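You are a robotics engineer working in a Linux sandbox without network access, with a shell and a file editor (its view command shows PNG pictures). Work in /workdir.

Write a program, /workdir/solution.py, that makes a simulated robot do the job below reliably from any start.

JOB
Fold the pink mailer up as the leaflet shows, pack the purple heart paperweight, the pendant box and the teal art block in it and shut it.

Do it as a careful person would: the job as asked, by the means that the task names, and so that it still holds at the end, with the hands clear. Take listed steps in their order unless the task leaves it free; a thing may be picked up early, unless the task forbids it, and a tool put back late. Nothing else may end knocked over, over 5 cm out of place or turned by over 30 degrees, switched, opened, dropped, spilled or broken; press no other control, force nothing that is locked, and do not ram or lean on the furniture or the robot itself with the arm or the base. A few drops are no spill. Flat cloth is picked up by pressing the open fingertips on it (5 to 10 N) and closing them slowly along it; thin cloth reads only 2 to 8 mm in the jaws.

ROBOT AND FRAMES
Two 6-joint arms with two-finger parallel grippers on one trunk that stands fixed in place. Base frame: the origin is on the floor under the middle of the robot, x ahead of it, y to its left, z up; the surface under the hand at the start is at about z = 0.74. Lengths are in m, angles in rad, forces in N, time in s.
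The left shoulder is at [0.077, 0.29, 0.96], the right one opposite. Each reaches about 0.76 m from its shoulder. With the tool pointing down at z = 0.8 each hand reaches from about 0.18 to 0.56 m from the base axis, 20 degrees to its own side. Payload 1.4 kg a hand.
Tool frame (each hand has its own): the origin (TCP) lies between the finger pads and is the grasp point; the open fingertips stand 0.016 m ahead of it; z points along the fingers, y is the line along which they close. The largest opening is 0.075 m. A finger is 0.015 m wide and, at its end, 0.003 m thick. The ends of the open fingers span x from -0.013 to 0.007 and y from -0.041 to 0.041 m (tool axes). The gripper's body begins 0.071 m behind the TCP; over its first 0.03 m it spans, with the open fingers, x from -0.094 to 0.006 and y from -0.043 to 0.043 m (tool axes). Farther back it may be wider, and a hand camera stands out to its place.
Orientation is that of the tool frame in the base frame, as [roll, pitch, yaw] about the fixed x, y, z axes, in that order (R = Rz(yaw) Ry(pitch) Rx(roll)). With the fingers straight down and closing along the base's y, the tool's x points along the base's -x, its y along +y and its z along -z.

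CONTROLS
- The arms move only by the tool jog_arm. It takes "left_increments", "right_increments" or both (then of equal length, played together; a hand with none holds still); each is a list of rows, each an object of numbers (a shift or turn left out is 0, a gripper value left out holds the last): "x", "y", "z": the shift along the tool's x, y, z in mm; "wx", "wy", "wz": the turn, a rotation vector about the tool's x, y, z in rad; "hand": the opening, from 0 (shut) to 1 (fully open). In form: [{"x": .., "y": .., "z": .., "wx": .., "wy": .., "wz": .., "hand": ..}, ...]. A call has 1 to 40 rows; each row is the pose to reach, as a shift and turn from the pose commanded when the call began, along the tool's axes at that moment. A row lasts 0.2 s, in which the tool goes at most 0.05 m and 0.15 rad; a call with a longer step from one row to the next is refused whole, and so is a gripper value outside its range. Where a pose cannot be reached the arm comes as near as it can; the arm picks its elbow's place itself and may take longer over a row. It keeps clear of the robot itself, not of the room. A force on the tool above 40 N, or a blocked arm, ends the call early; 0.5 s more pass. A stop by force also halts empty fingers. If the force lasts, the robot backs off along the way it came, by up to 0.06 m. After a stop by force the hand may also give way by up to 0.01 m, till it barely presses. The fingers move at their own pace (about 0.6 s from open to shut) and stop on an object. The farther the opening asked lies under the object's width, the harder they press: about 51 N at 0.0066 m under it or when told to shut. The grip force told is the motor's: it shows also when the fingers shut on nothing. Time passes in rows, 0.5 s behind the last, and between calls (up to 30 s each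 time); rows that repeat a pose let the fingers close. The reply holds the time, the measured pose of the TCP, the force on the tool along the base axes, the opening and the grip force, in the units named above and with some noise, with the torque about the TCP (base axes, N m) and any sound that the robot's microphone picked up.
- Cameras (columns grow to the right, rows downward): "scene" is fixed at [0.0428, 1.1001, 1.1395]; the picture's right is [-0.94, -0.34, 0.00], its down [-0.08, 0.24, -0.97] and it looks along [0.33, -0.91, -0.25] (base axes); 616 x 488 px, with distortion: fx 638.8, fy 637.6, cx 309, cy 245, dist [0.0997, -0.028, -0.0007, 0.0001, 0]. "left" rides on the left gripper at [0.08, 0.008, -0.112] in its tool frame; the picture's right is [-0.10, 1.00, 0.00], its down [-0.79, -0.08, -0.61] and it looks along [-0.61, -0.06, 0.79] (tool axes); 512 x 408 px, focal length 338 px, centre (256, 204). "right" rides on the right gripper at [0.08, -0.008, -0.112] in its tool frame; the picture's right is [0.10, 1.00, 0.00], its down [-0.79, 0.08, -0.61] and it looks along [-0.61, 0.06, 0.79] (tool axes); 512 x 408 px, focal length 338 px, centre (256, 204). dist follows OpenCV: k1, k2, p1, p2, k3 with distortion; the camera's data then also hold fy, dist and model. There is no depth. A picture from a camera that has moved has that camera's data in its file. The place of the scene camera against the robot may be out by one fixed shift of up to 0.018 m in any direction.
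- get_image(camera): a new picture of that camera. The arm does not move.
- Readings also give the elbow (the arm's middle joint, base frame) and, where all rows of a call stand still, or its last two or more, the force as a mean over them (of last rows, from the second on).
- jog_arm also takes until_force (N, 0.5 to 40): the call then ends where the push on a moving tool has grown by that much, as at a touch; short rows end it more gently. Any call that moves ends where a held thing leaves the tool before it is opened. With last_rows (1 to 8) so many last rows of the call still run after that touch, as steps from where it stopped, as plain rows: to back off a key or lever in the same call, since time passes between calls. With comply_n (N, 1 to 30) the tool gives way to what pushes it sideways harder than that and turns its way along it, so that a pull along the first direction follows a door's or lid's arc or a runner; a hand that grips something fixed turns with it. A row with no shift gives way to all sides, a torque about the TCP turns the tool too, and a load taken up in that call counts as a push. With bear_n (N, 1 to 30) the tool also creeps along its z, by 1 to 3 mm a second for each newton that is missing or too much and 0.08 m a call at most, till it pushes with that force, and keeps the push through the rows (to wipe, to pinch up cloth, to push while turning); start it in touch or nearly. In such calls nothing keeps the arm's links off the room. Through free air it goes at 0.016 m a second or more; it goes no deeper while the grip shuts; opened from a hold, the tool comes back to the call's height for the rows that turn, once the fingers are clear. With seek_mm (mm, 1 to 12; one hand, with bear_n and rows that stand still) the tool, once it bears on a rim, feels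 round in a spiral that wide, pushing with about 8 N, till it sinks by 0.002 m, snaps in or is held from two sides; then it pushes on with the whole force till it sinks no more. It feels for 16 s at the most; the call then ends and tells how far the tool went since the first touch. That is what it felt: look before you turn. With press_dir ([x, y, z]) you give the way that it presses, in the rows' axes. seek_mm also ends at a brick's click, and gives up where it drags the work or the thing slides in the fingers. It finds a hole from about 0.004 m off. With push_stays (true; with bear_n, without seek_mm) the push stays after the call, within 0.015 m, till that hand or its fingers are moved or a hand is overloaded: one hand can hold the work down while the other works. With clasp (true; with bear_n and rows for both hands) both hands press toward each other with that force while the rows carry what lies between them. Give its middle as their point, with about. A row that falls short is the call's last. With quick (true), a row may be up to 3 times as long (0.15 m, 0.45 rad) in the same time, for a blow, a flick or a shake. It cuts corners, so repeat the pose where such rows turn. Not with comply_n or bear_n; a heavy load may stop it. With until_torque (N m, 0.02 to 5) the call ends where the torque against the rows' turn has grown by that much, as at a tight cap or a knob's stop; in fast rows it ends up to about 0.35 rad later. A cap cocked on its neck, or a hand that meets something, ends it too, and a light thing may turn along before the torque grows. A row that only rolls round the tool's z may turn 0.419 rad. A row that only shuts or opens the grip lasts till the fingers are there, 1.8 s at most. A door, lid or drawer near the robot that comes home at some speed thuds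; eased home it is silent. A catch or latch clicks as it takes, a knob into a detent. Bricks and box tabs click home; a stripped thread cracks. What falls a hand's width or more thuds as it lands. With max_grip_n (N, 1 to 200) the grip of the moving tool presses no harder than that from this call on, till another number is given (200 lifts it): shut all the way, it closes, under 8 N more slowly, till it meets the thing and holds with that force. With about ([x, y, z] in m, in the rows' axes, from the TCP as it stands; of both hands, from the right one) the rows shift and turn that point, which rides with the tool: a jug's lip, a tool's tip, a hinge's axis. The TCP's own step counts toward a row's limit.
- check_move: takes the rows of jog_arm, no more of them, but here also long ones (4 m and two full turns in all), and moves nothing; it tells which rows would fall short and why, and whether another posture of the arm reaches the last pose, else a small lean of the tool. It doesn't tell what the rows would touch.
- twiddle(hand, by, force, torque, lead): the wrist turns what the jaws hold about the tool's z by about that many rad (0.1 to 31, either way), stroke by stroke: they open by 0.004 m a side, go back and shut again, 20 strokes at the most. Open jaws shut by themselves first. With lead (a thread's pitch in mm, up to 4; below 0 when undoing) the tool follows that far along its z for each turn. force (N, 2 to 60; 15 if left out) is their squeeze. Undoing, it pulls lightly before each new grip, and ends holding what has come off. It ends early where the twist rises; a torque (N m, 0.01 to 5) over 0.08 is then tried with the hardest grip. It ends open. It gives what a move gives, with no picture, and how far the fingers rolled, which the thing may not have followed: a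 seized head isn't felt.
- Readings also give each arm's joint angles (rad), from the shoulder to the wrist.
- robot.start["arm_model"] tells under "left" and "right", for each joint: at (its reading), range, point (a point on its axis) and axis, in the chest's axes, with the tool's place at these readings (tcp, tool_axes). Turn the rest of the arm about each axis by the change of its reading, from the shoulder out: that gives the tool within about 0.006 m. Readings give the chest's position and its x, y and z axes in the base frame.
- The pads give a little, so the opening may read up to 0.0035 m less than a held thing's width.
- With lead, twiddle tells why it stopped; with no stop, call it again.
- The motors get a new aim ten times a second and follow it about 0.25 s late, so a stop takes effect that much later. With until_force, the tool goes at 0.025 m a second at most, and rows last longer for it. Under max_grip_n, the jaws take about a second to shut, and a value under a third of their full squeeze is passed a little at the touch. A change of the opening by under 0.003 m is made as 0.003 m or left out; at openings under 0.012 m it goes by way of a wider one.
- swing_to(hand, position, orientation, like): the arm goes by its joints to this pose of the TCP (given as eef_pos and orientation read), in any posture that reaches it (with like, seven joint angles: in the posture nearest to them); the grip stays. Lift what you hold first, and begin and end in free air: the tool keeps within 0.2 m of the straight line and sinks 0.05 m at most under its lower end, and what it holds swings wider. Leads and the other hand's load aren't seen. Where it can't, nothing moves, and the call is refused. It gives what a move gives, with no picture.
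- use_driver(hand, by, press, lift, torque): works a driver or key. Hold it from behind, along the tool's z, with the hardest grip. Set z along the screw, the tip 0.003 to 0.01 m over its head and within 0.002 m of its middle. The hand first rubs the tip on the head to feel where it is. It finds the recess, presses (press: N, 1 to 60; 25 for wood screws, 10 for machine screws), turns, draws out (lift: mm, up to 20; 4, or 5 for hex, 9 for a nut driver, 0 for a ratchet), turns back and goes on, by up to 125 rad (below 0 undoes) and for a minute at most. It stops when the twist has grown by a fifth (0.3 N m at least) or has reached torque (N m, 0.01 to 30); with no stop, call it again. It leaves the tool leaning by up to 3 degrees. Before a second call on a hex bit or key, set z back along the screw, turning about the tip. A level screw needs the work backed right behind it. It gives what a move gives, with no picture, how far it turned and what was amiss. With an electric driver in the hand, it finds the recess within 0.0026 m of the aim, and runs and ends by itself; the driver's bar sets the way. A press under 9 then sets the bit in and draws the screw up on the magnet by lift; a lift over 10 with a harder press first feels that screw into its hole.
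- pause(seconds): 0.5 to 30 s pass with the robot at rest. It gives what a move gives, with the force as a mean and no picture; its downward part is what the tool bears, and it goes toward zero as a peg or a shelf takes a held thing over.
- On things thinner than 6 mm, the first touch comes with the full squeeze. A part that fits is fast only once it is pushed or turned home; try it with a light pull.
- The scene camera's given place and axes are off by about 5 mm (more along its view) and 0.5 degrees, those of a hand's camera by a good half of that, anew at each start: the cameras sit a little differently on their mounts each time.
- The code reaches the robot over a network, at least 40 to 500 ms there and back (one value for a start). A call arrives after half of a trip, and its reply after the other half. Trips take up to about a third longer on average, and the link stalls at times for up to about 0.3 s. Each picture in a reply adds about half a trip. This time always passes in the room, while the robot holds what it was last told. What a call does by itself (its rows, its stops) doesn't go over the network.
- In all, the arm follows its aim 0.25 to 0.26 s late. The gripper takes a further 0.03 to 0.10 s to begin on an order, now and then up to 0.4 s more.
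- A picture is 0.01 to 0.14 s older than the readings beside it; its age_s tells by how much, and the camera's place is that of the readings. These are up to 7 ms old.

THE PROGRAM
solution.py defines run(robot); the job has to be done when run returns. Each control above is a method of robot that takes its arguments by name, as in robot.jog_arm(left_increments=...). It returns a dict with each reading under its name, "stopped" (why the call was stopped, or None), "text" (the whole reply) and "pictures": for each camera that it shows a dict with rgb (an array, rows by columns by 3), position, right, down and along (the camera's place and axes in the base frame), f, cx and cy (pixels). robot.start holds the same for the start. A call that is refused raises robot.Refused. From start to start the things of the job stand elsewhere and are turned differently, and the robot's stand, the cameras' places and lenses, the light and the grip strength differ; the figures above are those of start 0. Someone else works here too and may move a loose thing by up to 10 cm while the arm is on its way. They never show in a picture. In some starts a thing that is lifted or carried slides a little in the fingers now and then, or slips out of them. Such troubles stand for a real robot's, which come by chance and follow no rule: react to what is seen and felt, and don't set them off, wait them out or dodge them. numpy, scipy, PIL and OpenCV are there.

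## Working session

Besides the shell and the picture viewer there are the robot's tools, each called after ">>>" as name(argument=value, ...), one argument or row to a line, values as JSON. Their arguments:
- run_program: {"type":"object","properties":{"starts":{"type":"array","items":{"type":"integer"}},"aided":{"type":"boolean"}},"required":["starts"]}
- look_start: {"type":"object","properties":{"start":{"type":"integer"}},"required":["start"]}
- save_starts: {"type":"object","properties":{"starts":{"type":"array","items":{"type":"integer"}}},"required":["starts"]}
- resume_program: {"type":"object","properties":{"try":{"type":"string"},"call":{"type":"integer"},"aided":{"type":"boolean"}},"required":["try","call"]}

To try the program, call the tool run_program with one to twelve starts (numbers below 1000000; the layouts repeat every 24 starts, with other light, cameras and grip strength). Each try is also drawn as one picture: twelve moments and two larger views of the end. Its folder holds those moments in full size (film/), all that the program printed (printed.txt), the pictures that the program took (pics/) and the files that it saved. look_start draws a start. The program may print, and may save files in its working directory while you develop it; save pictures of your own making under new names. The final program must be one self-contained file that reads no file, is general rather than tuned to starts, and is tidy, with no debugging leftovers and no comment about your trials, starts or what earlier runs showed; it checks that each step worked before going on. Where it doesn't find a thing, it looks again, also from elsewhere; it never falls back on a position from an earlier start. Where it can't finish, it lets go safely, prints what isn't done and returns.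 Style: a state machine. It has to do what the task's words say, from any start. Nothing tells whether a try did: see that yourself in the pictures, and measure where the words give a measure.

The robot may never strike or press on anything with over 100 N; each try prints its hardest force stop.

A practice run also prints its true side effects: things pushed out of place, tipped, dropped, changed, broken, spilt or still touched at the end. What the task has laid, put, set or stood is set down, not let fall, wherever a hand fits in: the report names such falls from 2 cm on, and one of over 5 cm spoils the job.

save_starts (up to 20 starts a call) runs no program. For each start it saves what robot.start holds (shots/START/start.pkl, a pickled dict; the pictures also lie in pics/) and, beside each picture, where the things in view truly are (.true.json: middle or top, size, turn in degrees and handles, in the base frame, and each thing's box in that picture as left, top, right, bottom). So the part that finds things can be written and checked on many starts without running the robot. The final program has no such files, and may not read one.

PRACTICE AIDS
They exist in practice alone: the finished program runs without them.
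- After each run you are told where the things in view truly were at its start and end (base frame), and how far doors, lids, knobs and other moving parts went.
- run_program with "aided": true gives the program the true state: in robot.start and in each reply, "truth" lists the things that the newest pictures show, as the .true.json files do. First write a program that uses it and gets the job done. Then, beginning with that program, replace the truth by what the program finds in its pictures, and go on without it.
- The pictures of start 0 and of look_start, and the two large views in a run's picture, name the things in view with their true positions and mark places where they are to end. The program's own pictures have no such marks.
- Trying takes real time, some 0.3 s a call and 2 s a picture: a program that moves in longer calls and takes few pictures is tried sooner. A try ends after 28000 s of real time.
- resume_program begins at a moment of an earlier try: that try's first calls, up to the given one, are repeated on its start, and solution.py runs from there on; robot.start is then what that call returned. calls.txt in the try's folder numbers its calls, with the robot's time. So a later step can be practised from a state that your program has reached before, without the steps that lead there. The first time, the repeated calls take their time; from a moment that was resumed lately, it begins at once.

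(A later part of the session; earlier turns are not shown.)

```bash
cd /workdir && cat src/kin.py src/arm.py src/card.py src/hand.py
```

```text
import numpy as np
import cv2
from scipy.spatial.transform import Rotation as Rot
from scipy.optimize import least_squares
from scipy.ndimage import map_coordinates

DEG = np.pi / 180
SIDES = ('left', 'right')


def unit(v):
    v = np.asarray(v, float)
    return v / np.linalg.norm(v)


def rot(vec):
    return cv2.Rodrigues(np.asarray(vec, float))[0]


def rotvec(R):
    return Rot.from_matrix(R).as_rotvec()


def pose(R=np.eye(3), p=(0, 0, 0)):
    T = np.eye(4)
    T[:3, :3] = R
    T[:3, 3] = p
    return T


def inv(T):
    return pose(T[:3, :3].T, -T[:3, :3].T @ T[:3, 3])


def apply(T, pts):
    return np.asarray(pts, float) @ T[:3, :3].T + T[:3, 3]


def hinge(point, axis, angle):
    R = rot(np.asarray(axis, float) * angle)
    return pose(R, np.asarray(point, float) - R @ point)


def blend(A, B, s):
    R = A[:3, :3] @ rot(s * rotvec(A[:3, :3].T @ B[:3, :3]))
    return pose(R, A[:3, 3] + s * (B[:3, 3] - A[:3, 3]))


def read_pose(reply, side):
    R = Rot.from_euler('xyz', reply[side + '_orientation']).as_matrix()
    return pose(R, reply[side + '_eef_pos'])


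class Chain:
    """Kinematics of one arm in the base frame."""
    USED = [0, 1, 3, 4, 5, 6]

    def __init__(self, start, side):
        m = start['arm_model'][side]
        chest = pose(np.array(start['chest axes']).T, start['chest position'])
        self.at = np.array(m['at'])[self.USED]
        self.range = np.array(m['range'])[self.USED]
        self.point = apply(chest, np.array(m['point'])[self.USED])
        self.axis = np.array([unit(chest[:3, :3] @ m['axis'][i]) for i in self.USED])
        axes = Rot.from_matrix(np.array(m['tool_axes']).T).as_matrix()
        self.tool = chest @ pose(axes, m['tcp'])

    def frames(self, q):
        """The tool's pose and the joints' points and axes."""
        T, points, axes = np.eye(4), [], []
        for p, a, d in zip(self.point, self.axis, q - self.at):
            points.append(T[:3, :3] @ p + T[:3, 3])
            axes.append(T[:3, :3] @ a)
            T = T @ hinge(p, a, d)
        return T @ self.tool, np.array(points), np.array(axes)

    def fk(self, q):
        return self.frames(q)[0]

    def jacobian(self, q):
        T, points, axes = self.frames(q)
        return T, np.vstack([np.cross(axes, T[:3, 3] - points).T, axes.T])

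    def ik(self, goal, q, shift=0.):
        """Joints nearest to the goal, and what is left of the way (m, rad)."""
        q = np.array(q, float)
        weight = np.array([1, 1, 1, .2, .2, .2])
        for _ in range(40):
            T, J = self.jacobian(q + shift)
            e = np.r_[goal[:3, 3] - T[:3, 3], rotvec(goal[:3, :3] @ T[:3, :3].T)]
            if np.abs(e).max() < 2e-5:
                break
            J = J * weight[:, None]
            step = np.linalg.solve(J.T @ J + 1e-5 * np.eye(6), J.T @ (e * weight))
            new = np.clip(q + step * min(1, .4 / np.abs(step).max()), *self.range.T)
            if np.abs(new - q).max() < 1e-6:
                break
            q = new
        return q, np.linalg.norm(e[:3]), np.linalg.norm(e[3:])


TABLE = 0.74
DOWN = np.diag([-1., 1., -1.])
MOUNT = {'left': pose(rot([-.49651, -.54713, 1.60107]), [.0801, .0078, -.1115]),
         'right': pose(rot([-.53319, -.48349, 1.41522]), [.0801, -.0078, -.1108])}


class Failure(Exception):
    """A step could not be done."""


class Arm:
    """One arm with the errors of its joints, base and camera mount."""
    SAG = np.array([0, .04, .03, .58, .7, 0]) * DEG
    MASS = np.array([1.25, .85, .46, .35, .55])
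    STIFFNESS = np.array([300., 280., 200., 16., 14., 9.])
    SPREAD = np.r_[np.array([.5, .5, .6, 4, 1.8, 1.8]) * DEG,
                   [.7 * DEG, .7 * DEG, .3 * DEG], [.012, .018, .005],
                   [.5 * DEG] * 3, [.0035] * 3]

    def __init__(self, start, side):
        self.side = side
        self.chain = Chain(start, side)
        self.error = np.zeros(18)
        self.q = self.chain.at.copy()
        self.aim_q = self.q.copy()
        self.aim = read_pose(start, side)
        self.hand = 1.
        self.read(start)

    def read(self, reply):
        self.q = self.chain.ik(read_pose(reply, self.side), np.array(reply[self.side + '_joint angles'])[Chain.USED])[0]
        self.gap = reply[self.side + '_finger_gap']
        self.force = np.array(reply.get(self.side + '_mean force', reply[self.side + '_force']))

    def sag(self, q):
        T, points, axes = self.chain.frames(q)
        centres = np.vstack([(points[1:5] + points[2:]) / 2, apply(T, [-.044, 0, -.095])])
        torque = np.zeros(6)
        for j in range(1, 5):
            lever = self.MASS[j - 1:] @ (centres[j - 1:] - points[j])
            torque[j] = 9.81 * (axes[j, 1] * lever[0] - axes[j, 0] * lever[1])
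        return self.SAG * torque

    def base(self, error):
        shoulder = self.chain.point[1]
        R = rot(error[6:9])
        return pose(R, shoulder - R @ shoulder + error[9:12])

    def tool(self, q=None, error=None, sag=None):
        """True pose of the tool at these joint readings."""
        q = self.q if q is None else q
        error = self.error if error is None else error
        sag = self.sag(q) if sag is None else sag
        return self.base(error) @ self.chain.fk(q + error[:6] + sag)

    def mount(self, error=None):
        error = self.error if error is None else error
        return MOUNT[self.side] @ pose(rot(error[12:15]), error[15:18])

    def solve(self, goal, q=None):
        """Joint readings at which the tool truly has this pose, and by how much (m) it falls short."""
        q = self.aim_q if q is None else q
        shift = self.error[:6] + self.sag(q)
        for _ in range(2):
            q = self.chain.ik(inv(self.base(self.error)) @ goal, q, shift)[0]
            shift = self.error[:6] + self.sag(q)
        got = self.tool(q)
        return q, np.linalg.norm(got[:3, 3] - goal[:3, 3]) + .1 * np.linalg.norm(rotvec(got[:3, :3].T @ goal[:3, :3]))

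    def give(self, q, push):
        """How far the joints give way when the fingertips push with this force."""
        T, points, axes = self.chain.frames(q)
        return np.cross(axes, apply(T, [0, 0, .016]) - points) @ push * (1 / self.STIFFNESS + self.SAG)

    def felt(self):
        """The force with which the fingertips push, from how far the joints have given way."""
        A = np.array([self.give(self.q, f) for f in np.eye(3)]).T
        weights = np.array([3, 3, 3, 1, 1, 1.])
        return np.linalg.lstsq(A * weights[:, None], (self.aim_q - self.q) * weights, rcond=None)[0]

    def loaded(self):
        """True pose of the tool, with what the links give under the present push."""
        return self.tool(self.q + (self.q - self.aim_q) * self.SAG * self.STIFFNESS)

    def target(self):
        """True pose that the arm is commanded to."""
        return self.tool(self.aim_q)


class Rig:
    """Both arms, moved in true poses."""

    def __init__(self, robot):
        self.robot = robot
        self.arms = {side: Arm(robot.start, side) for side in SIDES}
        self.reply = robot.start

    def __getitem__(self, side):
        return self.arms[side]

    def take(self, reply):
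        self.reply = reply
        for arm in self.arms.values():
            arm.read(reply)
        return reply

    def swing(self, side, q):
        """Move through free air to these joints; this also renews the commanded pose."""
        arm = self[side]
        T = arm.chain.fk(q)
        self.take(self.robot.swing_to(hand=side, position=T[:3, 3].tolist(), like=np.insert(q, 2, 0).tolist(),
                                      orientation=Rot.from_matrix(T[:3, :3]).as_euler('xyz').tolist()))
        arm.aim, arm.aim_q = T, np.array(q)

    def shortened(self, rows):
        """The same rows, equal in number for both arms, with the long ones cut up."""
        result, last = {side: [] for side in rows}, {side: self[side].aim_q for side in rows}
        for k in range(max(len(steps) for steps in rows.values())):
            goals = {side: steps[min(k, len(steps) - 1)] for side, steps in rows.items()}
            moves = [inv(self[side].chain.fk(last[side])) @ self[side].chain.fk(q) for side, (q, _) in goals.items()]
            parts = 1 + int(max(max(np.linalg.norm(T[:3, 3]) / .042, np.linalg.norm(rotvec(T[:3, :3])) / .135) for T in moves))
            for side, (q, hand) in goals.items():
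                result[side] += [(last[side] + (q - last[side]) * (n + 1) / parts, hand) for n in range(parts)]
                last[side] = q
        return result

    def play(self, rows, **options):
        """Play rows of (joints, opening) for one or both arms; tell why they were stopped, if so."""
        rows = self.shortened(rows)
        for first in range(0, len(next(iter(rows.values()))), 40):
            call, ends = {}, {}
            for side, steps in rows.items():
                arm = self[side]
                back = inv(arm.aim)
                call[side + '_increments'] = []
                for q, hand in steps[first:first + 40]:
                    T = arm.chain.fk(q)
                    step = back @ T
                    values = np.r_[step[:3, 3] * 1000, rotvec(step[:3, :3]), hand]
                    call[side + '_increments'].append(dict(zip(('x', 'y', 'z', 'wx', 'wy', 'wz', 'hand'), values.tolist())))
                    ends[side] = T, q, hand
            reply = self.take(self.robot.jog_arm(**call, **options))
            short = [line for line in reply['text'].splitlines() if 'out of reach' in line]
            for side, (T, q, hand) in ends.items():
                arm = self[side]
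                arm.hand = hand
                arm.aim, arm.aim_q = (arm.chain.fk(arm.q), arm.q) if reply['stopped'] or short else (T, q)
            if short:
                raise Failure(short[0])
            if reply['stopped']:
                return reply['stopped']
        return None

    def rows(self, side, poses, hands=None, pushes=(0, 0, 0)):
        arm = self[side]
        pushes = np.broadcast_to(pushes, (len(poses), 3))
        hands = np.broadcast_to(arm.hand if hands is None else hands, len(poses))
        q, steps = arm.aim_q, []
        for T, hand, push in zip(poses, hands, pushes):
            q, short = arm.solve(T, q)
            if short > .004:
                raise Failure(f'the {side} hand cannot reach {np.round(T[:3, 3], 3)} (short by {short:.3f})')
            steps.append((q + arm.give(q, push), float(hand)))
        return steps

    def line(self, side, goals, speed, start=None):
        """Poses, one for each row, along straight lines through the goals."""
        poses = []
        A = self[side].target() if start is None else start
        for B in goals:
            way = max(np.linalg.norm(B[:3, 3] - A[:3, 3]) / speed,
                      np.linalg.norm(rotvec(A[:3, :3].T @ B[:3, :3])) / min(.65, speed * 10))
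            count = max(1, int(np.ceil(way / .2)))
            poses += [blend(A, B, (k + 1) / count) for k in range(count)]
            A = B
        return poses

    def move(self, side, *goals, speed=.12, hand=None, **options):
        return self.play({side: self.rows(side, self.line(side, goals, speed), hand)}, **options)

    def grip(self, side, hand, **options):
        return self.play({side: [(self[side].aim_q, hand)] * 2}, **options)

    def look(self, side):
        return View(self.robot.get_image(camera=side)['pictures'][side], self[side])


# The mailer's frame: origin under the middle of its floor, x along the long side, y towards the lid.
THICK = .003
HALF_X, HALF_Y, WALL = .0882, .0515, .058


def mirrored(points):
    return [(-x, y) for x, y in reversed(points)]


def build_panels():
    """For each panel: its parent, a point on its crease, the crease's axis and its outline in the flat blank (mm)."""
    def whole(half):
        return half + mirrored(half)

    ear = [(85, 53.8), (126.5, 54.3), (131.3, 58.5), (131, 93.2), (108, 106.5), (85, 107.8)]
    panels = {
        'floor': (None, (0, 0), (1, 0), whole([(88.2, -51.5), (88.2, 51.5)])),
        'front': ('floor', (0, -51.5), (-1, 0), whole([(.1, -99.5), (6.2, -101.5), (9.6, -105.5), (10.5, -110), (85, -110), (85, -51.5)])),
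        'back': ('floor', (0, 51.5), (1, 0), whole([(85, 51.5), (85, 109.4)])),
        'lid': ('back', (0, 109.4), (1, 0), whole([(77, 109.4), (77, 208.5)])),
        'tuck': ('lid', (0, 208.5), (1, 0), whole([(73.4, 208.5), (73.3, 243), (71.2, 248.9), (68.2, 253.4), (61.6, 258.8), (56, 261.7)]))}
    for tag, g in (('R', 1), ('L', -1)):
        side = {
            'front ear': ('front', 85, [(x, -y) for x, y in reversed(ear)]),
            'back ear': ('back', 85, ear),
            'outer': ('floor', 88.2, [(88.2, -53.3), (146.4, -53.3), (146.4, 53.3), (88.2, 53.3)]),
            'top': ('outer' + tag, 146.4, [(146.4, -49.2), (153.2, -49.2), (153.2, 49.2), (146.4, 49.2)]),
            'inner': ('top' + tag, 153.2, [(153.2, -49.2), (210.5, -46.2), (210.5, 46.2), (153.2, 49.2)]),
            'wing': ('lid', 77, [(77, 111.5), (88.6, 114), (100.3, 121.3), (110.5, 131.7), (119.3, 143.5), (125.6, 154.7), (125.5, 186.7), (77, 203.5)])}
        for name, (parent, x, outline) in side.items():
            panels[name + tag] = (parent, (g * x, 0), (0, -g), outline if g > 0 else mirrored(outline))
    return {name: (parent, np.array([*point, 1.5]) / 1000, np.array([*axis, 0.]), np.array(outline) / 1000)
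            for name, (parent, point, axis, outline) in panels.items()}


PANELS = build_panels()


def panel_poses(angles):
    """Where each panel of the flat blank has gone, in the mailer's frame (angles in degrees)."""
    poses = {None: np.eye(4)}
    for name, (parent, point, axis, _) in PANELS.items():
        poses[name] = poses[parent] @ hinge(point, axis, angles.get(name, 0.) * DEG)
    return poses


def flat_rim(step=.004):
    """Points on the rim of the flat blank, with their outward normals."""
    outlines = [panel[3].astype('f4') for panel in PANELS.values()]
    points, normals = [], []
    for outline in outlines:
        for a, b in zip(outline, np.roll(outline, -1, 0)):
            count = int(np.linalg.norm(b - a) / step + .5)
            normal = unit([b[1] - a[1], a[0] - b[0]])
            for p in a + (np.arange(count)[:, None] + .5) / max(count, 1) * (b - a):
                probe = tuple((p + .004 * normal).tolist())
                if all(cv2.pointPolygonTest(o, probe, True) < -.002 for o in outlines):
                    points.append([*p, THICK])
                    normals.append([*normal, 0])
    return np.array(points), np.array(normals)


RIM, RIM_NORMAL = flat_rim()


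def on_table(x, y, yaw):
    return pose(rot([0, 0, yaw]), [x, y, TABLE])


UP = np.array([0, 0, 1.])
X, Y = np.eye(3)[:2]


def mm(*values):
    return np.array(values, float) / 1000


def hand_pose(point, pointing, closing, on=(.002, 0, .016)):
    """Tool pose whose fingers point and close as given, with the tool's point `on` at `point`."""
    z = unit(pointing)
    y = unit(np.asarray(closing, float) - z * (z @ closing))
    R = np.array([np.cross(y, z), y, z]).T
    return pose(R, np.asarray(point) - R @ on)


def lean(towards, degrees):
    """The direction that leans from straight down towards a level direction."""
    return np.cos(degrees * DEG) * np.array([0, 0, -1.]) + np.sin(degrees * DEG) * unit([*towards[:2], 0])


class Finger:
    """A point at the end of a finger, moved about in the mailer's frame while the hand keeps its attitude."""

    def __init__(self, rig, side, mailer, pointing, closing, gap=0., on=(.003, 0, .016)):
        self.rig, self.side, self.arm, self.mailer = rig, side, rig[side], mailer
        self.pointing, self.closing, self.gap, self.on = pointing, closing, gap, np.array(on)

    def pose(self, point):
        return self.mailer @ hand_pose(point, self.pointing, self.closing, self.on)

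    def where(self):
        return apply(inv(self.mailer) @ self.arm.loaded(), self.on)

    def rows(self, points, pushes=(0, 0, 0)):
        return self.rig.rows(self.side, [self.pose(p) for p in points], self.gap / .075, np.asarray(pushes) @ self.mailer[:3, :3].T)

    def follow(self, points, pushes=(0, 0, 0)):
        self.rig.play({self.side: self.rows(points, pushes)})

    def go(self, *points, speed=.12):
        self.rig.move(self.side, *[self.pose(p) for p in points], speed=speed, hand=self.gap / .075)

    def swing(self, point):
        self.rig.swing(self.side, self.arm.solve(self.pose(point), self.arm.chain.at)[0])

    def push_to(self, point, way, force, across=(0, 0, 0)):
        """Push along a way with more and more force till the finger has come as far as the point."""
        for _ in range(5):
            missing = (point - self.where()) @ way
            if missing < .0007:
                break
            force += missing * 270
            self.follow([point], [way * force + across])
        return force
```

```bash
cd /workdir && cat src/dev0.py src/dev1.py build.py
```

```text
import pickle, base64
np.set_printoptions(precision=1, suppress=True, linewidth=200)
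SHORT = {'front wall': 'F', 'back wall': 'B', 'lid': 'lid', 'tuck flap': 'tuck', 'left front ear': 'feL', 'right front ear': 'feR', 'left back ear': 'beL', 'right back ear': 'beR',
         'left outer wall': 'oL', 'right outer wall': 'oR', 'left wall top': 'tL', 'right wall top': 'tR', 'left inner wall': 'iL', 'right inner wall': 'iR', 'left lid wing': 'wL', 'right lid wing': 'wR'}
class Log:
    def __init__(self, robot, base=0):
        self.r = robot; self.start = robot.start; self.Refused = robot.Refused; self.log = [('start', {}, robot.start)]; self.n = base; self.last = robot.start; self.marks = {}
    def __getattr__(self, name):
        def call(**k):
            self.n += 1
            r = getattr(self.r, name)(**k); self.log.append((name, k, r)); self.last = r; r['n'] = self.n
            for line in r['text'].split('\n'):
                if 'sound' in line or 'heard' in line: print('   SOUND', self.n, line)
            if r['stopped']: print('   STOP', self.n, r['stopped'])
            return r
        return call
    def save(self):
        pickle.dump(self.log, open('log.pkl', 'wb')); pickle.dump(self.marks, open('marks.pkl', 'wb'))

def mark(rig, name, **state):
    r = rig.robot
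    r.marks[name] = dict(n=r.n, start={k: v for k, v in r.start.items() if k not in ('pictures', 'truth')},
                         arms={s: dict(error=a.error, aim=a.aim, aim_q=a.aim_q, hand=a.hand, q=a.q, gap=a.gap, force=a.force) for s, a in rig.arms.items()}, state=pickle.loads(pickle.dumps(state)))
    print('MARK', name, r.n)

def restore(robot):
    m = pickle.loads(base64.b64decode(RESUME)); robot = Log(robot, m['n']); robot.start = m['start']; rig = Rig(robot)
    for s in SIDES: rig[s].__dict__.update(m['arms'][s])
    return rig, m['state']

def truth(rig):
    T = {t['name']: t for t in rig.robot.last.get('truth', [])}
    a = ' '.join(f"{SHORT[n[12:]]}={t['now']:.0f}" for n, t in sorted(T.items()) if 'now' in t and abs(t['now']) > .6)
    m = T.get('pink mailer')
    return a + (f" M={[round(v * 1000) for v in m['centre']]},{m['yaw']:.0f},t{m['tilt']:.0f}" if m else '')

def tell(rig, M, tag='', sides=SIDES, cams=(), on=(.002, 0, .016)):
    for c in cams:
        rig.robot.get_image(camera=c); rig.robot.log[-1][1]['tag'] = tag
    s = ''
    for side in sides:
        a = rig[side]; T = inv(M) @ a.loaded(); C = inv(M) @ a.target()
        s += f" {side[0]}:{apply(T, on) * 1e3} d{(apply(T, [0, 0, .016]) - apply(C, [0, 0, .016])) * 1e3} P{M[:3, :3].T @ a.felt()} g{a.gap * 1e3:.1f}"
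    print(rig.robot.n, tag, s, truth(rig))

def drag(rig, M, M2, pl, pr, N=9):
    F = {s: (Finger(rig, s, M, M[:3, :3].T @ lean([.6, -g, 0], 12), M[:3, :3].T @ Y), p) for s, g, p in (('left', 1, pl), ('right', -1, pr))}
    for f, p in F.values():
        f.swing(p + .06 * UP); f.go(p + .006 * UP)
    rig.play({s: f.rows([p + .003 * UP, p, p], [[0, 0, 0], [0, 0, -N / 2], [0, 0, -N]]) for s, (f, p) in F.items()})
    rows, push, end = {}, {}, {}
    for s, (f, p) in F.items():
        way = unit(apply(M2, p) - apply(M, p)); push[s] = -N * UP + .65 * N * way
        poses = [pose(p=apply(blend(M, M2, u), p) - apply(M, p)) @ f.pose(p) for u in np.linspace(0, 1, 14)]
        rows[s] = rig.rows(s, poses, 0., push[s]); end[s] = poses[-1]
    rig.play(rows)
    for k in range(2):
        for s, (f, p) in F.items():
            miss = (apply(end[s], f.on) - apply(rig[s].loaded(), f.on)) * [1, 1, 0]; side = push[s] * [1, 1, 0] + 150 * miss; push[s] = -N * UP + side * min(1, .8 * N / np.linalg.norm(side))
            print('  drag', s, miss * 1e3, push[s])
        rig.play({s: rig.rows(s, [end[s]] * 2, 0., push[s]) for s in SIDES})
    rig.play({s: rig.rows(s, [end[s]] * 2 + rig.line(s, [pose(p=[0, 0, .08]) @ end[s]], .12, end[s])) for s in SIDES})

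def park(rig, side):
    rig.swing(side, rig[side].solve(park_pose(side), rig[side].chain.at)[0])

def relook(rig, side, place):
    rig.swing(side, rig[side].solve(viewing_pose(side, [*(place[:2] + [-.12, .03]), TABLE + .3], apply(on_table(*place), [0, .05, 0]), 0), rig[side].chain.at)[0])
    view = rig.look(side)
    if not view: return place
    T = view.camera() @ fit_blank(view, on_table(*find_blank(view)[0]))[0]
    return np.array([T[0, 3], T[1, 3], np.arctan2(T[1, 0], T[0, 0])])

def hold(rig, side, M, p, pointing, closing, N=22, gap=0.):
    h = Finger(rig, side, M, pointing, closing, gap)
    h.swing(p + .05 * UP); h.go(p + .006 * UP); h.follow([p + .003 * UP, p, p, p], [[0, 0, -N * k] for k in (0, .33, .66, 1)]); tell(rig, M, 'hold', [side])
    return h

def pry(f, edge, inward, r, P, Fp, top, down=3, end=1):
    e = np.array([edge[0], edge[1], 0]); out = e - .004 * inward
    f.go(out + .03 * UP, out + .006 * UP)
    f.follow([out + .003 * UP, out, out], [[0, 0, 0], [0, 0, 0], [0, 0, -6]])
    e[2] = f.where()[2]
    f.follow([e - d * inward for d in (.004, .002, 0, 0, 0)], [-down * UP + P * k * inward for k in (0, .3, .6, 1, 1)])
    tell(f.rig, f.mailer, 'preload', [f.side], on=f.on)
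    aa = np.linspace(0, top * DEG, 6)[1:, None]
    t, n = inward * np.cos(aa) - UP * np.sin(aa), inward * np.sin(aa) + UP * np.cos(aa)
    f.follow(e + r * inward - r * t, P * t * np.linspace(1, end, 5)[:, None] + Fp * aa / aa[-1] * n)
    tell(f.rig, f.mailer, 'lifted', [f.side], [f.side], on=f.on)

LONG = {v: k for k, v in SHORT.items()}
def angle(rig, name, default=0.):
    for t in rig.robot.last.get('truth', []):
        if t['name'] == 'pink mailer ' + LONG[name]: return t['now']
    print('   (no truth for', name); return default

def catch(f, edge, inward, P, down=3):
    e = np.array([edge[0], edge[1], 0]); out = e - .004 * inward
    f.go(out + .03 * UP, out + .006 * UP)
    f.follow([out + .003 * UP, out, out], [[0, 0, 0], [0, 0, 0], [0, 0, -6]])
    e[2] = f.where()[2]
    f.follow([e - d * inward for d in (.004, .002, 0, 0, 0)], [-down * UP + P * k * inward for k in (0, .3, .6, 1, 1)])
    tell(f.rig, f.mailer, 'preload', [f.side], on=f.on)
    return f.where()

def true_place(rig, guess, off=(.0115, -.003, -.4 * DEG)):
    T = {t['name']: t for t in rig.robot.last.get('truth', [])}
    if 'pink mailer' not in T: return np.array(guess)
    m = T['pink mailer']; yaw = m['yaw'] * DEG
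    return np.array([*m['centre'][:2], yaw]) + off

def hook_point(th, L=.0585, deep=.009):
    "tip of an upright shut finger that holds a flap at th: (inward from the crease, up)"
    t = th * DEG; d = np.array([-np.cos(t), np.sin(t)]); n = np.array([-np.sin(t), -np.cos(t)])
    corner = L * d + .0015 * n + [0, .0015]
    a = np.array([corner[0] - .004, max(.004, corner[1] - deep)]); b = (L - deep) * d + .004 * n + [0, .0015]
    u = np.clip((th - 85) / 20, 0, 1)
    return a * (1 - u) + b * u

def raise_flap(f, edge, inward, r, P, th0, top, Fp=2.5):
    "pad against the lifted edge, tip on the table"
    e = np.array([edge[0], edge[1], 0]); crease = e + r * inward
    def at(th): return crease - r * np.cos(th * DEG) * inward + (r * np.sin(th * DEG) - r * np.sin(th0 * DEG) + .002) * UP
    f.go(at(th0) - .008 * inward + .02 * UP, at(th0) - .008 * inward)
    t0 = inward * np.cos(th0 * DEG) - UP * np.sin(th0 * DEG)
    f.follow([at(th0)] * 4, [P * k * t0 for k in (0, .5, 1, 1)])
    ths = np.linspace(th0, top, int((top - th0) / 6) + 2)[1:]; aa = ths[:, None] * DEG
    t, n = inward * np.cos(aa) - UP * np.sin(aa), inward * np.sin(aa) + UP * np.cos(aa)
    f.follow([at(th) for th in ths], P * t * np.clip((65 - ths[:, None]) / 35, 0, 1) + Fp * n)
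    tell(f.rig, f.mailer, 'raised', [f.side], [f.side], on=f.on)

def pinch_wall(rig, side, M, x=45, tilt=40, depth=20, th=90):
    g = 1 if side == 'right' else -1
    def at(th, d=depth): return M @ panel_poses({'front': th})['front'] @ hand_pose(mm(g * x, -110 + d, 1.5), [-g * np.sin(tilt * DEG), np.cos(tilt * DEG), 0], -g * UP, (.003, 0, .016))
    rig.swing(side, rig[side].solve(at(th, -40), rig[side].chain.at)[0]); rig.grip(side, .45)
    rig.move(side, at(th), speed=.08); rig.grip(side, 0., max_grip_n=40)
    tell(rig, M, 'pinched', [side])
    rig.play({side: rig.rows(side, [at(90)] * 2, 0., [0, 0, -6])})
    return at

def ear_point(name, th, d=31, s=35, off=7, **a):
    g = -1 if 'front' in name else 1; h = -1 if name[-1] == 'L' else 1
    return apply(panel_poses({**a, name: th})[name], mm(h * (85 + d), g * (51.5 + s), 1.5 - off))

def roll_pose(M, th, psi, tilt, gap, off, deep=14, y=-8, beta=20, h=-1):
    tag = 'L' if h < 0 else 'R'
    p = apply(panel_poses({'outer' + tag: th, 'top' + tag: psi / 2, 'inner' + tag: psi / 2})['inner' + tag], mm(h * (210.5 - deep), y, -off))
    z = rot(Y * h * tilt * DEG) @ lean(Y, beta); c = rot(Y * h * tilt * DEG) @ -X
    return M @ hand_pose(p, z, c, (.003, h * gap / 2, .016))

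def let_go(rig, side, gap=.03, back=.06):
    a = rig[side]; T = a.loaded()
    rig.play({side: rig.rows(side, [T] * 2)}); rig.grip(side, gap / .075); rig.move(side, T @ pose(p=[0, 0, -back]))

def fold_ear(rig, side, M, name, first, top=165, tilt=38, **a):
    h = -1 if side == 'left' else 1
    f = Finger(rig, side, M, lean([-h, .2, 0], tilt), -h * Y, 0)
    p = ear_point(name, first, **a); f.go(mm(h * 150, -60, 90), p + mm(h * 40, 0, 40), p + mm(h * 30, 0, 0), p)
    f.follow([ear_point(name, t, **a) for t in list(np.linspace(first, top, int((top - first) / 10) + 2)) + [top]])
    tell(rig, M, f'ear {top}', [side], [side]); rig.robot.pause(seconds=10)
    p = ear_point(name, 120, **a); f.go(p, p + mm(h * 20, 0, 50)); tell(rig, M, '   back', [], [side])

def roll(rig, side, M, held, beta=27, y=-12):
    h, other = (-1, 'right') if side == 'left' else (1, 'left')
    def rp(*a): return roll_pose(M, *a, y=y, beta=beta, h=h)
    def shift(T, *d): return M @ pose(p=mm(*d)) @ inv(M) @ T
    tilted = M @ hinge([-h * .088, 0, 0], Y, -h * 7 * DEG) @ inv(M) @ held
    T = rp(15, 0, 45, 0, 14)
    rig.swing(side, rig[side].solve(shift(T, h * 40, 0, 70), rig[side].chain.at)[0]); rig.grip(side, 0)
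    rig.move(other, held, tilted, speed=.05); tell(rig, M, 'tilted', [], [side])
    rig.move(side, shift(T, h * 40, 0, 0), T, speed=.08)
    rig.play({other: rig.rows(other, [blend(tilted, held, .5), held, held], 0., [[0, 0, 0], [0, 0, -3], [0, 0, -8]])}); tell(rig, M, 'under', [], [side])
    rig.play({side: rig.rows(side, [rp(t, 0, 45, 0, 2 + 14 * np.tan(max(0, 55 - t) * DEG)) for t in np.linspace(15, 90, 12)], 0.)})
    tell(rig, M, 'up', [], [side])
    for psis in ((10, 20, 30, 40, 50, 60, 70, 80, 90), (100, 110, 120, 130, 140), (150, 160, 170, 175, 175)):
        gaps = np.interp(psis, [0, 20, 80, 110, 140, 160, 175], [0, 0, .07, .065, .045, .03, .018])
        rig.play({side: rig.rows(side, [rp(90, p, np.interp(p, [0, 100, 130], [45, 8, 0]), g, 1) for p, g in zip(psis, gaps)], gaps / .075)})
        tell(rig, M, f'psi {psis[-1]}', [side], [side])
#!/usr/bin/env python3
# build.py exp [run mark]
import sys, glob, pickle, base64, os
parts=[p for p in ['kin','arm','card','vision','calib','hand'] if os.path.exists(f'/workdir/src/{p}.py')]
s=''.join(open(f'/workdir/src/{p}.py').read() for p in parts)
open('/workdir/lib.py','w').write(s)
s+=open('/workdir/src/dev0.py').read()+open('/workdir/src/dev1.py').read()
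if len(sys.argv)>2:
    d=sorted(glob.glob(f'/workdir/runs/{int(sys.argv[2]):03d}_*'))[0]; m=pickle.load(open(d+'/marks.pkl','rb'))[sys.argv[3]]
    s+=f"\nRESUME = {base64.b64encode(pickle.dumps(m))!r}\n"; print('resume',os.path.basename(d),m['n'])
else: s+="\nRESUME = None\n"
s+=open(f'/workdir/src/{sys.argv[1]}.py').read()
compile(s,'solution.py','exec'); open('/workdir/solution.py','w').write(s)
```

```bash
cd /workdir && cat src/vision.py src/calib.py; for e in e7 e8 e9 e10 e12 e13 e14; do echo "#### $e"; cat src/$e.py; done
```

```text
class View:
    """A picture of a hand camera, with the joint readings at which it was taken."""

    def __init__(self, picture, arm):
        self.arm, self.gap = arm, arm.gap
        self.f, self.centre = picture['f'], np.array([picture['cx'], picture['cy']])
        axes = Rot.from_matrix(np.array([picture['right'], picture['down'], picture['along']]).T).as_matrix()
        self.q = arm.chain.ik(pose(axes, picture['position']) @ inv(MOUNT[arm.side]), arm.q)[0]
        self.sag = arm.sag(self.q)
        self.rgb = cv2.GaussianBlur(picture['rgb'].astype('f4'), (0, 0), .7)
        logs = np.log(cv2.GaussianBlur(self.rgb, (0, 0), .7) + 3)
        self.red, self.yellow = logs[..., 0] - logs[..., 1], logs[..., 1] - logs[..., 2]
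        self.bright = self.rgb.max(2)
        self.pink = (self.red > .17) & (self.red < .7) & (self.yellow > -.13) & (self.yellow < .1 + .2 * self.red) & (self.bright > 45)
        self.blue = (self.red < -.04) & (self.red > -.33) & (self.yellow < .05) & (self.yellow > -.25) & (self.bright > 45)

    def camera(self, error=None):
        return self.arm.tool(self.q, error, self.sag) @ self.arm.mount(error)

    def pixels(self, points):
        """Pixels of points in the camera's frame."""
        return points[..., :2] / np.maximum(points[..., 2:], 1e-3) * self.f + self.centre

    def project(self, points):
        return self.pixels(apply(inv(self.camera()), points))

    def on_plane(self, pixels, z):
        """Where the rays of these pixels meet the level plane at height z."""
        C = self.camera()
        pixels = np.asarray(pixels, float)
        rays = np.concatenate([(pixels - self.centre) / self.f, np.ones(pixels.shape[:-1] + (1,))], -1) @ C[:3, :3].T
        return C[:3, 3] + rays * ((z - C[2, 3]) / np.minimum(rays[..., 2:], -1e-3))


def sample(image, pixels, outside=0.):
    return map_coordinates(image, [pixels[..., 1], pixels[..., 0]], order=1, cval=outside, output=float)


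def find_blank(view):
    """Rough place (x, y, yaw) of the flat blank on the table, and how well it matches."""
    cell, half = .005, 56
    xs, ys = np.arange(-.1, 1., cell), np.arange(-.6, .6, cell)
    grid = np.stack([*np.meshgrid(xs, ys), np.full((len(ys), len(xs)), TABLE)], -1)
    local = apply(inv(view.camera()), grid)
    evidence = sample(view.pink.astype('f4') - view.blue, view.pixels(local)) * (local[..., 2] > .05)
    best = (-np.inf, None)
    for yaw in np.arange(0, 360, 4) * DEG:
        shape = np.zeros((2 * half + 1,) * 2, 'u1')
        for panel in PANELS.values():
            corners = panel[3] @ rot([0, 0, yaw])[:2, :2].T / cell + half
            cv2.fillPoly(shape, [np.round(corners).astype('i4')], 1)
        kernel = 2. * shape - cv2.dilate(shape, np.ones((11, 11)))
        score = cv2.filter2D(evidence.astype('f4'), -1, kernel.astype('f4'), borderType=cv2.BORDER_CONSTANT) / shape.sum()
        row, col = np.unravel_index(score.argmax(), score.shape)
        if score[row, col] > best[0]:
            best = score[row, col], np.array([xs[col], ys[row], yaw])
    return best[1], best[0]


def rim_edges(view, T, reach):
    """Where the picture turns from pink to table, across the rim of the blank at T in the camera's frame."""
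    at = view.pixels(apply(T, RIM))
    along = view.pixels(apply(T, RIM + np.cross([0, 0, .001], RIM_NORMAL))) - at
    across = np.c_[along[:, 1], -along[:, 0]] / (np.linalg.norm(along, axis=1)[:, None] + 1e-9)
    across *= np.sign(((view.pixels(apply(T, RIM + .001 * RIM_NORMAL)) - at) * across).sum(1))[:, None]
    steps = np.arange(-reach - 3, reach + 3.1, .5)
    probes = at[:, None] + steps[:, None] * across[:, None]
    redness = sample(view.rgb[..., 0] - view.rgb[..., 2], probes)
    framed = (sample(view.pink.astype('f4'), probes[:, :-12]) > .5) & (sample(view.blue.astype('f4'), probes[:, 12:]) > .5)
    drop = (redness[:, 4:-8] - redness[:, 8:-4]) * framed
    steps = steps[6:-6]
    k = np.clip(np.argmax(drop * np.exp(-.5 * (steps / reach) ** 2), 1), 1, len(steps) - 2)
    a, b, c = (drop[np.arange(len(k)), k + d] for d in (-1, 0, 1))
    good = (a > 0) & (c > 0) & (b >= a) & (b >= c) & (b > 8)
    offset = steps[k] + .25 * (a - c) / np.minimum(a - 2 * b + c, -1e-6)
    return RIM[good], (at + offset[:, None] * across)[good], across[good]


def nudge(x):
    return pose(rot(x[:3]), x[3:6])


def fit_blank(view, mailer):
    """Pose of the flat blank in the camera's frame and the weights of that measurement, or None."""
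    T = inv(view.camera()) @ mailer
    for reach in (36, 28, 20, 12, 6, 3, 3):
        points, found, across = rim_edges(view, T, reach)
        if len(points) < 45:
            return None

        def gaps(x):
            return ((view.pixels(apply(nudge(x) @ T, points)) - found) * across).sum(1)

        fit = least_squares(lambda x: np.r_[gaps(x), x[:3] * reach * 3, x[3:] * reach * 100], np.zeros(6),
                            loss='cauchy', f_scale=max(.5, reach / 6), max_nfev=12)
        T = nudge(fit.x) @ T
    rest = gaps(np.zeros(6))
    if np.median(np.abs(rest)) > .5:
        return None
    J = np.array([(gaps(d) - rest) / 1e-5 for d in np.eye(6) * 1e-5]).T
    spread = np.linalg.inv(J.T @ J / len(J) * 12 + np.eye(6)) * .3 ** 2 + np.diag([.001 ** 2] * 3 + [.0002 ** 2] * 3)
    return T, np.linalg.cholesky(np.linalg.inv(spread)).T


def apex(gap, sign):
    """The end of one finger as its camera sees it, in the tool's frame."""
    return np.array([.0045, sign * (gap / 2 + .0013), .016])


def find_apexes(views):
    """Pixels of both fingers' ends, from pictures taken at one opening."""
    view = views[0]
    image = np.percentile([v.bright for v in views], 70, axis=0).astype('f4')
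    to_camera = inv(MOUNT[view.arm.side])
    found = []
    for sign in (1, -1):
        tip, root = view.pixels(apply(to_camera, apex(view.gap, sign) + [[0, 0, 0], [0, sign * .001, -.015]]))
        ahead = unit(tip - root)
        steps = np.arange(-26, 26, .25)
        grid = tip + np.stack(np.meshgrid(steps, steps), -1)
        patch = sample(image, grid)
        dark = patch < (np.percentile(patch, 5) + np.percentile(patch, 65)) / 2
        _, labels, stats, _ = cv2.connectedComponentsWithStats(dark.astype('u1'))
        finger = grid[labels == 1 + stats[1:, cv2.CC_STAT_AREA].argmax()]
        lead = finger @ ahead
        end = finger[lead > lead.max() - 3].mean(0)
        found.append(end + ahead * (np.percentile(lead[lead > lead.max() - 3], 92) - end @ ahead))
    return np.array(found)


def viewing_pose(side, place, target, heading):
    """Tool pose that puts the camera at place, looking at target, with the picture's down towards heading."""
    along = unit(np.asarray(target) - place)
    down = np.array([np.cos(heading), np.sin(heading), 0])
    down = unit(down - along * (down @ along))
    return pose(np.array([np.cross(down, along), down, along]).T, place) @ inv(MOUNT[side])


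def park_pose(side):
    return pose(DOWN, [.26, .36 if side == 'left' else -.36, .98])


def adjust(rig, sightings, place, apexes=()):
    """Fit both arms' errors and the blank's place to all sightings of it; return that place."""
    def misfit(x):
        errors = dict(zip(SIDES, x[3:].reshape(2, -1) * Arm.SPREAD))
        mailer = on_table(*(place + x[:3] * .01))
        parts = [x[3:]]
        for view, T, weights in sightings:
            E = inv(view.camera(errors[view.arm.side])) @ mailer @ inv(T)
            e = weights @ np.r_[cv2.Rodrigues(E[:3, :3])[0].ravel(), E[:3, 3]]
            parts.append(e / (1 + e @ e / 30) ** .25)
        for view, pixels in apexes:
            tips = apply(inv(view.arm.mount(errors[view.arm.side])), [apex(view.gap, 1), apex(view.gap, -1)])
            e = (view.pixels(tips) - pixels).ravel() / .4
            parts.append(e / (1 + e @ e / 100) ** .25)
        return np.concatenate(parts)

    x = np.concatenate([np.zeros(3)] + [rig[side].error / Arm.SPREAD for side in SIDES])
    fit = least_squares(misfit, x, max_nfev=8)
    for side, error in zip(SIDES, fit.x[3:].reshape(2, -1)):
        rig[side].error = error * Arm.SPREAD
    print('adjust', len(sightings), round(fit.cost, 1))
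    return place + fit.x[:3] * .01


def survey(rig):
    """Find the blank and calibrate both arms on it."""
    for side in SIDES:
        rig.swing(side, rig[side].solve(park_pose(side))[0])
    sightings, apexes, place = [], [], None
    for side, g in zip(SIDES, (1, -1)):
        arm = rig[side]
        rig.swing(side, arm.solve(pose(DOWN, [.3, g * .04, 1.]))[0])
        view = rig.look(side)
        rough, score = find_blank(view)
        print(side, 'rough', rough, score)
        place = rough if place is None else place
        seen = fit_blank(view, on_table(*rough))
        if seen:
            sightings.append((view, *seen))
            place = adjust(rig, sightings, place, apexes)
        middle = apply(on_table(*place), [0, .03, 0])
        for dx, dy, z, heading in ((-.18, .0, .26, 0), (-.2, .16, .28, -.6), (-.05, .2, .27, -1.5), (-.1, .1, .36, -1.),
                                   (-.16, -.1, .3, .5), (-.06, -.12, .3, 1.3), (-.12, .05, .3, 1.), (.0, .1, .3, -1.7),
                                   (-.24, .05, .22, .0), (-.1, .0, .34, -.2)):
            T = viewing_pose(side, middle + [dx, g * dy, z], middle + [.04, 0, 0], g * heading)
            q, short = arm.solve(T, arm.chain.at)
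            T = arm.tool(q)
            if short > .03 or T[2, 3] < TABLE + .08:
                continue
            try:
                rig.swing(side, np.clip(q, arm.chain.range[:, 0] + .03, arm.chain.range[:, 1] - .03))
            except rig.robot.Refused:
                continue
            view = rig.look(side)
            seen = fit_blank(view, on_table(*place))
            if seen:
                sightings.append((view, *seen))
        views = [view for view, _, _ in sightings if view.arm is arm]
        apexes.append((views[0], find_apexes(views)))
        place = adjust(rig, sightings, place, apexes)
        rig.swing(side, arm.solve(park_pose(side), arm.chain.at)[0])
    return place, sightings
#### e7

def on_tuck(M, th, la, tu, depth=18, beta=25, off=0.):
    return M @ panel_poses(dict(back=th, lid=la, tuck=tu))['tuck'] @ hand_pose(mm(0, 262 - depth, 1.5 + off), [np.sin(beta * DEG), -np.cos(beta * DEG), 0], -UP, (.003, 0, .016))

def run(robot):
    rig, st = restore(robot); place = st['place']
    try:
        M = on_table(*place)
        rig.move('right', pose(p=[0, 0, .05]) @ rig['right'].loaded())
        hold(rig, 'right', M, mm(20, -36, 3), lean(Y, 54), Y, 12)
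        last = np.array([22, 12, 8.])
        def drive(A, push=0):
            nonlocal last
            n = int(abs(A[0] - last[0]) / 5) + 2
            rig.play({'left': rig.rows('left', [on_tuck(M, *(last + (A - last) * u)) for u in np.linspace(0, 1, n)[1:]], pushes=M[:3, :3] @ [0, -push, -push])}); last = np.array(A)
            tell(rig, M, str(A), ['left'])
        rig.robot.get_image(camera='scene')
        drive((70, 8, -15))
        for top in (130, 142):
            drive((top, 5, 84 - top), 1.5); rig.robot.get_image(camera='scene')
            drive((top - 52, 1, -15)); rig.grip('left', 1); rig.robot.pause(seconds=1); tell(rig, M, 'free', ['left'], ['scene']); rig.grip('left', 0)
        drive((90, 1, -15))
        mark(rig, 'over', place=place)
        rig.move('right', pose(p=[0, 0, .05]) @ rig['right'].loaded()); park(rig, 'right')
        goal = np.array([.41, -.01, -90 * DEG]); M2 = on_table(*goal)
        rig.play({'left': rig.rows('left', [on_tuck(blend(M, M2, u), 90, 1, -15 + 35 * u) for u in np.linspace(0, 1, 20)[1:]])}); tell(rig, M2, 'carried', ['left'], ['scene'])
        rig.grip('left', .6); rig.move('left', rig['left'].target() @ pose(p=[0, 0, -.04])); tell(rig, M2, 'free', ['left'], ['scene'])
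        park(rig, 'left')
        mark(rig, 'B', place=goal)
    finally:
        rig.robot.save()
#### e8

def run(robot):
    rig, st = restore(robot); place = st['place']
    try:
        M = on_table(*place)
        f = Finger(rig, 'left', M, [.1, .105, -1], [0, 1, .105], .045, (.0035, -.0225, .016))
        raise_flap(f, mm(-35, -107), Y, .058, 8, 10, 88)
        f.go(f.where() + mm(0, -45, -8)); f.go(f.where() + mm(0, -10, 40)); tell(rig, M, 'released', ['left'], ['left'], on=f.on)
        f = Finger(rig, 'left', M, [.2, .1, -1], Y, 0)
        def at(th): p = hook_point(th); return np.array([-.040, -.0485 + p[0], p[1]])
        def normal(th): return np.array([0, np.sin(th * DEG), np.cos(th * DEG)])
        f.go(mm(-40, -125, 70)); f.go(mm(-40, -125, 25)); f.go(at(35), speed=.05); last = 35
        for top, wait in ((90, 0), (90, 15), (120, 0), (150, 0), (172, 0), (172, 10)):
            ths = np.linspace(last, top, int((top - last) / 7) + 2)
            f.follow([at(t) for t in ths] + [at(top)], [2.5 * normal(max(t, 55)) for t in ths] + [2.5 * normal(top)])
            if wait: rig.robot.pause(seconds=wait)
            tell(rig, M, f'top {top}', ['left'], ['scene'])
            last = .55 * (top - 11) - 12
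            f.follow([at(t) for t in np.linspace(top, last, int((top - last) / 7) + 2)]); tell(rig, M, f'   back {last:.0f}', [], ['left'])
        mark(rig, 'front', place=place)
    finally:
        rig.robot.save()
#### e9

def run(robot):
    rig, st = restore(robot); place = st['place']
    try:
        M = on_table(*place)
        h = hold(rig, 'right', M, mm(150, 15, 3), lean(-X, 25), -X, 22)
        f = Finger(rig, 'left', M, lean([1, .3, 0], 25), Y, 0)
        def at(th): p = hook_point(th, deep=.012); return np.array([.030, -.0515 + p[0], p[1]])
        def normal(th): return np.array([0, np.sin(th * DEG), np.cos(th * DEG)])
        last = 60; f.go(at(last) - .01 * Y)
        for top, wait in ((140, 0), (165, 0), (165, 10)):
            ths = np.linspace(last, top, int((top - last) / 7) + 2)
            f.follow([at(t) for t in ths] + [at(top)], [2. * normal(max(t, 55)) for t in ths] + [2 * normal(top)])
            if wait: rig.robot.pause(seconds=wait)
            tell(rig, M, f'top {top}', ['left'], ['scene'])
            f.follow([at(t) for t in np.linspace(top, last, int((top - last) / 7) + 2)]); tell(rig, M, f'   back {last:.0f}', [], ['left'])
        F = angle(rig, 'F', 72); mark(rig, 'front', place=place)
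        f = Finger(rig, 'left', M, lean([1, .2, 0], 38), Y, 0)
        def ear(name, th, d=33, s=30, off=7, **a):
            g = -1 if 'front' in name else 1
            return apply(panel_poses({**a, name: th})[name], mm(-85 - d, g * (51.5 + s), 1.5 - off))
        f.go(mm(30, -95, 80), mm(-118, -90, 70), ear('front earL', -15, front=F)); last = -15
        for top, wait in ((90, 0), (125, 0), (160, 0), (160, 10)):
            ths = np.linspace(last, top, int((top - last) / 10) + 2)
            f.follow([ear('front earL', t, front=F) for t in list(ths) + [top]])
            if wait: rig.robot.pause(seconds=wait)
            tell(rig, M, f'ear {top}', ['left'], ['left', 'scene']); last = 25
            f.follow([ear('front earL', t, front=F) for t in np.linspace(top, last, int((top - last) / 10) + 2)]); tell(rig, M, '   back', [], ['left'])
        mark(rig, 'ear', place=place)
    finally:
        rig.robot.save()
#### e10

def run(robot):
    rig, st = restore(robot); place = st['place']
    try:
        M = on_table(*place)
        h = Finger(rig, 'right', M, lean(-X, 25), -X); h.follow([mm(150, 15, 3)] * 2); h.go(mm(160, 15, 120))
        f = Finger(rig, 'left', M, lean([1, .2, 0], 38), Y, 0); f.go(mm(20, -100, 90), mm(-118, -100, 80))
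        at = pinch_wall(rig, 'right', M); mark(rig, 'held', place=place)
        for name, first, a in (('front earL', -45, dict(front=90)), ('back earL', -30, dict(back=70))):
            p = ear_point(name, first, **a); f.go(mm(-150, -60, 90), p + mm(-40, 0, 40), p + mm(-30, 0, 0), p); last = first
            for top, wait in ((90, 0), (165, 10)):
                ths = np.linspace(last, top, int((top - last) / 10) + 2); last = top
                f.follow([ear_point(name, t, **a) for t in list(ths) + [top]])
                tell(rig, M, f'ear {top}', ['left'], ['left', 'scene'])
                if wait: rig.robot.pause(seconds=wait)
            p = ear_point(name, 120, **a); f.go(p, p + mm(-20, 0, 50)); tell(rig, M, '   back', [], ['left'])
        mark(rig, 'ears', place=place)
    finally:
        rig.robot.save()
#### e12

def run(robot):
    rig, st = restore(robot); place = st['place']
    try:
        M = on_table(*place)
        rig.move('left', pose(p=[0, .03, .05]) @ rig['left'].target()); let_go(rig, 'right'); rig.move('right', pose(p=[0, -.08, .02]) @ rig['right'].target())
        pinch_wall(rig, 'left', M)
        fold_ear(rig, 'right', M, 'front earR', -45, front=90)
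        fold_ear(rig, 'right', M, 'back earR', -30, top=172, back=72)
        B = angle(rig, 'B', 60); mark(rig, 'ears', place=place)
        def on_ear(B, out=0): return M @ panel_poses({'back': B, 'back earR': 90})['back earR'] @ hand_pose(mm(85 + 28, 51.5 + 35, 1.5), [-np.sin(48 * DEG), -np.cos(48 * DEG), 0], UP, (.003, 0, .016)) @ pose(p=[0, 0, -out])
        rig.swing('right', rig['right'].solve(on_ear(B, .07), rig['right'].chain.at)[0]); rig.grip('right', .45)
        rig.move('right', on_ear(B), speed=.08); rig.grip('right', 0, max_grip_n=45); tell(rig, M, 'ear pinched', ['right'], ['right'])
        rig.play({'right': rig.rows('right', [on_ear(b) for b in np.linspace(B, 91, 7)] + [on_ear(91)], 0., [[0, 0, 0]] * 7 + [[0, 0, -4]])}); tell(rig, M, 'upright', ['right'], ['right', 'scene'])
        let_go(rig, 'left'); rig.move('left', pose(p=[0, .08, .02]) @ rig['left'].target()); mark(rig, 'upright', place=place)
        roll(rig, 'left', M, on_ear(91)); mark(rig, 'down', place=place)
        rig.grip('left', 0., max_grip_n=25); rig.robot.pause(seconds=2); tell(rig, M, 'squeezed', SIDES, ['left', 'scene'])
        rig.grip('left', .4); rig.move('left', rig['left'].target() @ pose(p=[0, 0, -.09])); tell(rig, M, 'released', [], ['left', 'scene']); mark(rig, 'rolled', place=place)
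    finally:
        rig.robot.save()
#### e13

def run(robot):
    rig, st = restore(robot); place = st['place']
    try:
        rig.robot.get_image(camera='scene'); place = true_place(rig, place); M = on_table(*place)
        f = Finger(rig, 'left', M, lean([.3, 1, 0], 22), Y, 0)
        f.swing(mm(-85, -8, 110)); f.go(mm(-85, -8, 68))
        for N in (0, 5, 10, 15, 20, 26, 32):
            f.follow([mm(-85, -8, 62)] * 3, [0, 0, -N]); tell(rig, M, f'  down {N}', ['left'], ['left'])
        f.follow([mm(-85, -8, 62)] * 3); f.go(mm(-85, -8, 110)); tell(rig, M, 'released', [], ['left', 'scene']); mark(rig, 'rolled', place=place)
    finally:
        rig.robot.save()
#### e14

def run(robot):
    rig, st = restore(robot); place = st['place']
    try:
        rig.robot.get_image(camera='scene'); place = true_place(rig, place); M = on_table(*place)
        def at(z, x, y=-12): return M @ hand_pose(mm(x, y, z), lean(Y, 27), -X, (.003, 0, .016))
        let_go(rig, 'right'); rig.move('right', pose(p=[-.04, -.1, .03]) @ rig['right'].target())
        tell(rig, M, 'R free', [], ['scene']); rig.move('left', pose(p=[-.06, .1, .03]) @ rig['left'].target())
        rig.swing('left', rig['left'].solve(at(30, -85) @ pose(p=[0, 0, -.1]), rig['left'].chain.at)[0]); rig.grip('left', .5); tell(rig, M, 'L ready', [], ['scene'])
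        place = true_place(rig, place); M = on_table(*place); rig.move('left', at(30, -85) @ pose(p=[0, 0, -.06]))
        rig.move('left', at(30, -85), speed=.08); rig.grip('left', 0, max_grip_n=45); tell(rig, M, 'held', ['left'], ['left'])
        roll(rig, 'right', M, at(30, -85)); mark(rig, 'down', place=place)
        rig.play({'right': rig.rows('right', [at(25, 81)] * 4, 0.)}, max_grip_n=60); rig.take(rig.robot.pause(seconds=2)); tell(rig, M, 'squeezed', ['right'], ['right']); mark(rig, 'squeezed', place=place)
        rig.grip('right', 0, max_grip_n=4); rig.take(rig.robot.pause(seconds=1)); tell(rig, M, 'light', ['right'], ['right'])
        for z in (20, 15, 10):
            rig.play({'right': rig.rows('right', [at(z, 84)] * 3, 0., [0, 0, -5])}); tell(rig, M, f'down {z}', ['right'], ['right'])
        rig.grip('right', .4); rig.move('right', rig['right'].target() @ pose(p=[0, 0, -.09])); tell(rig, M, 'released', [], ['right', 'scene']); mark(rig, 'rolled', place=place)
    finally:
        rig.robot.save()
```

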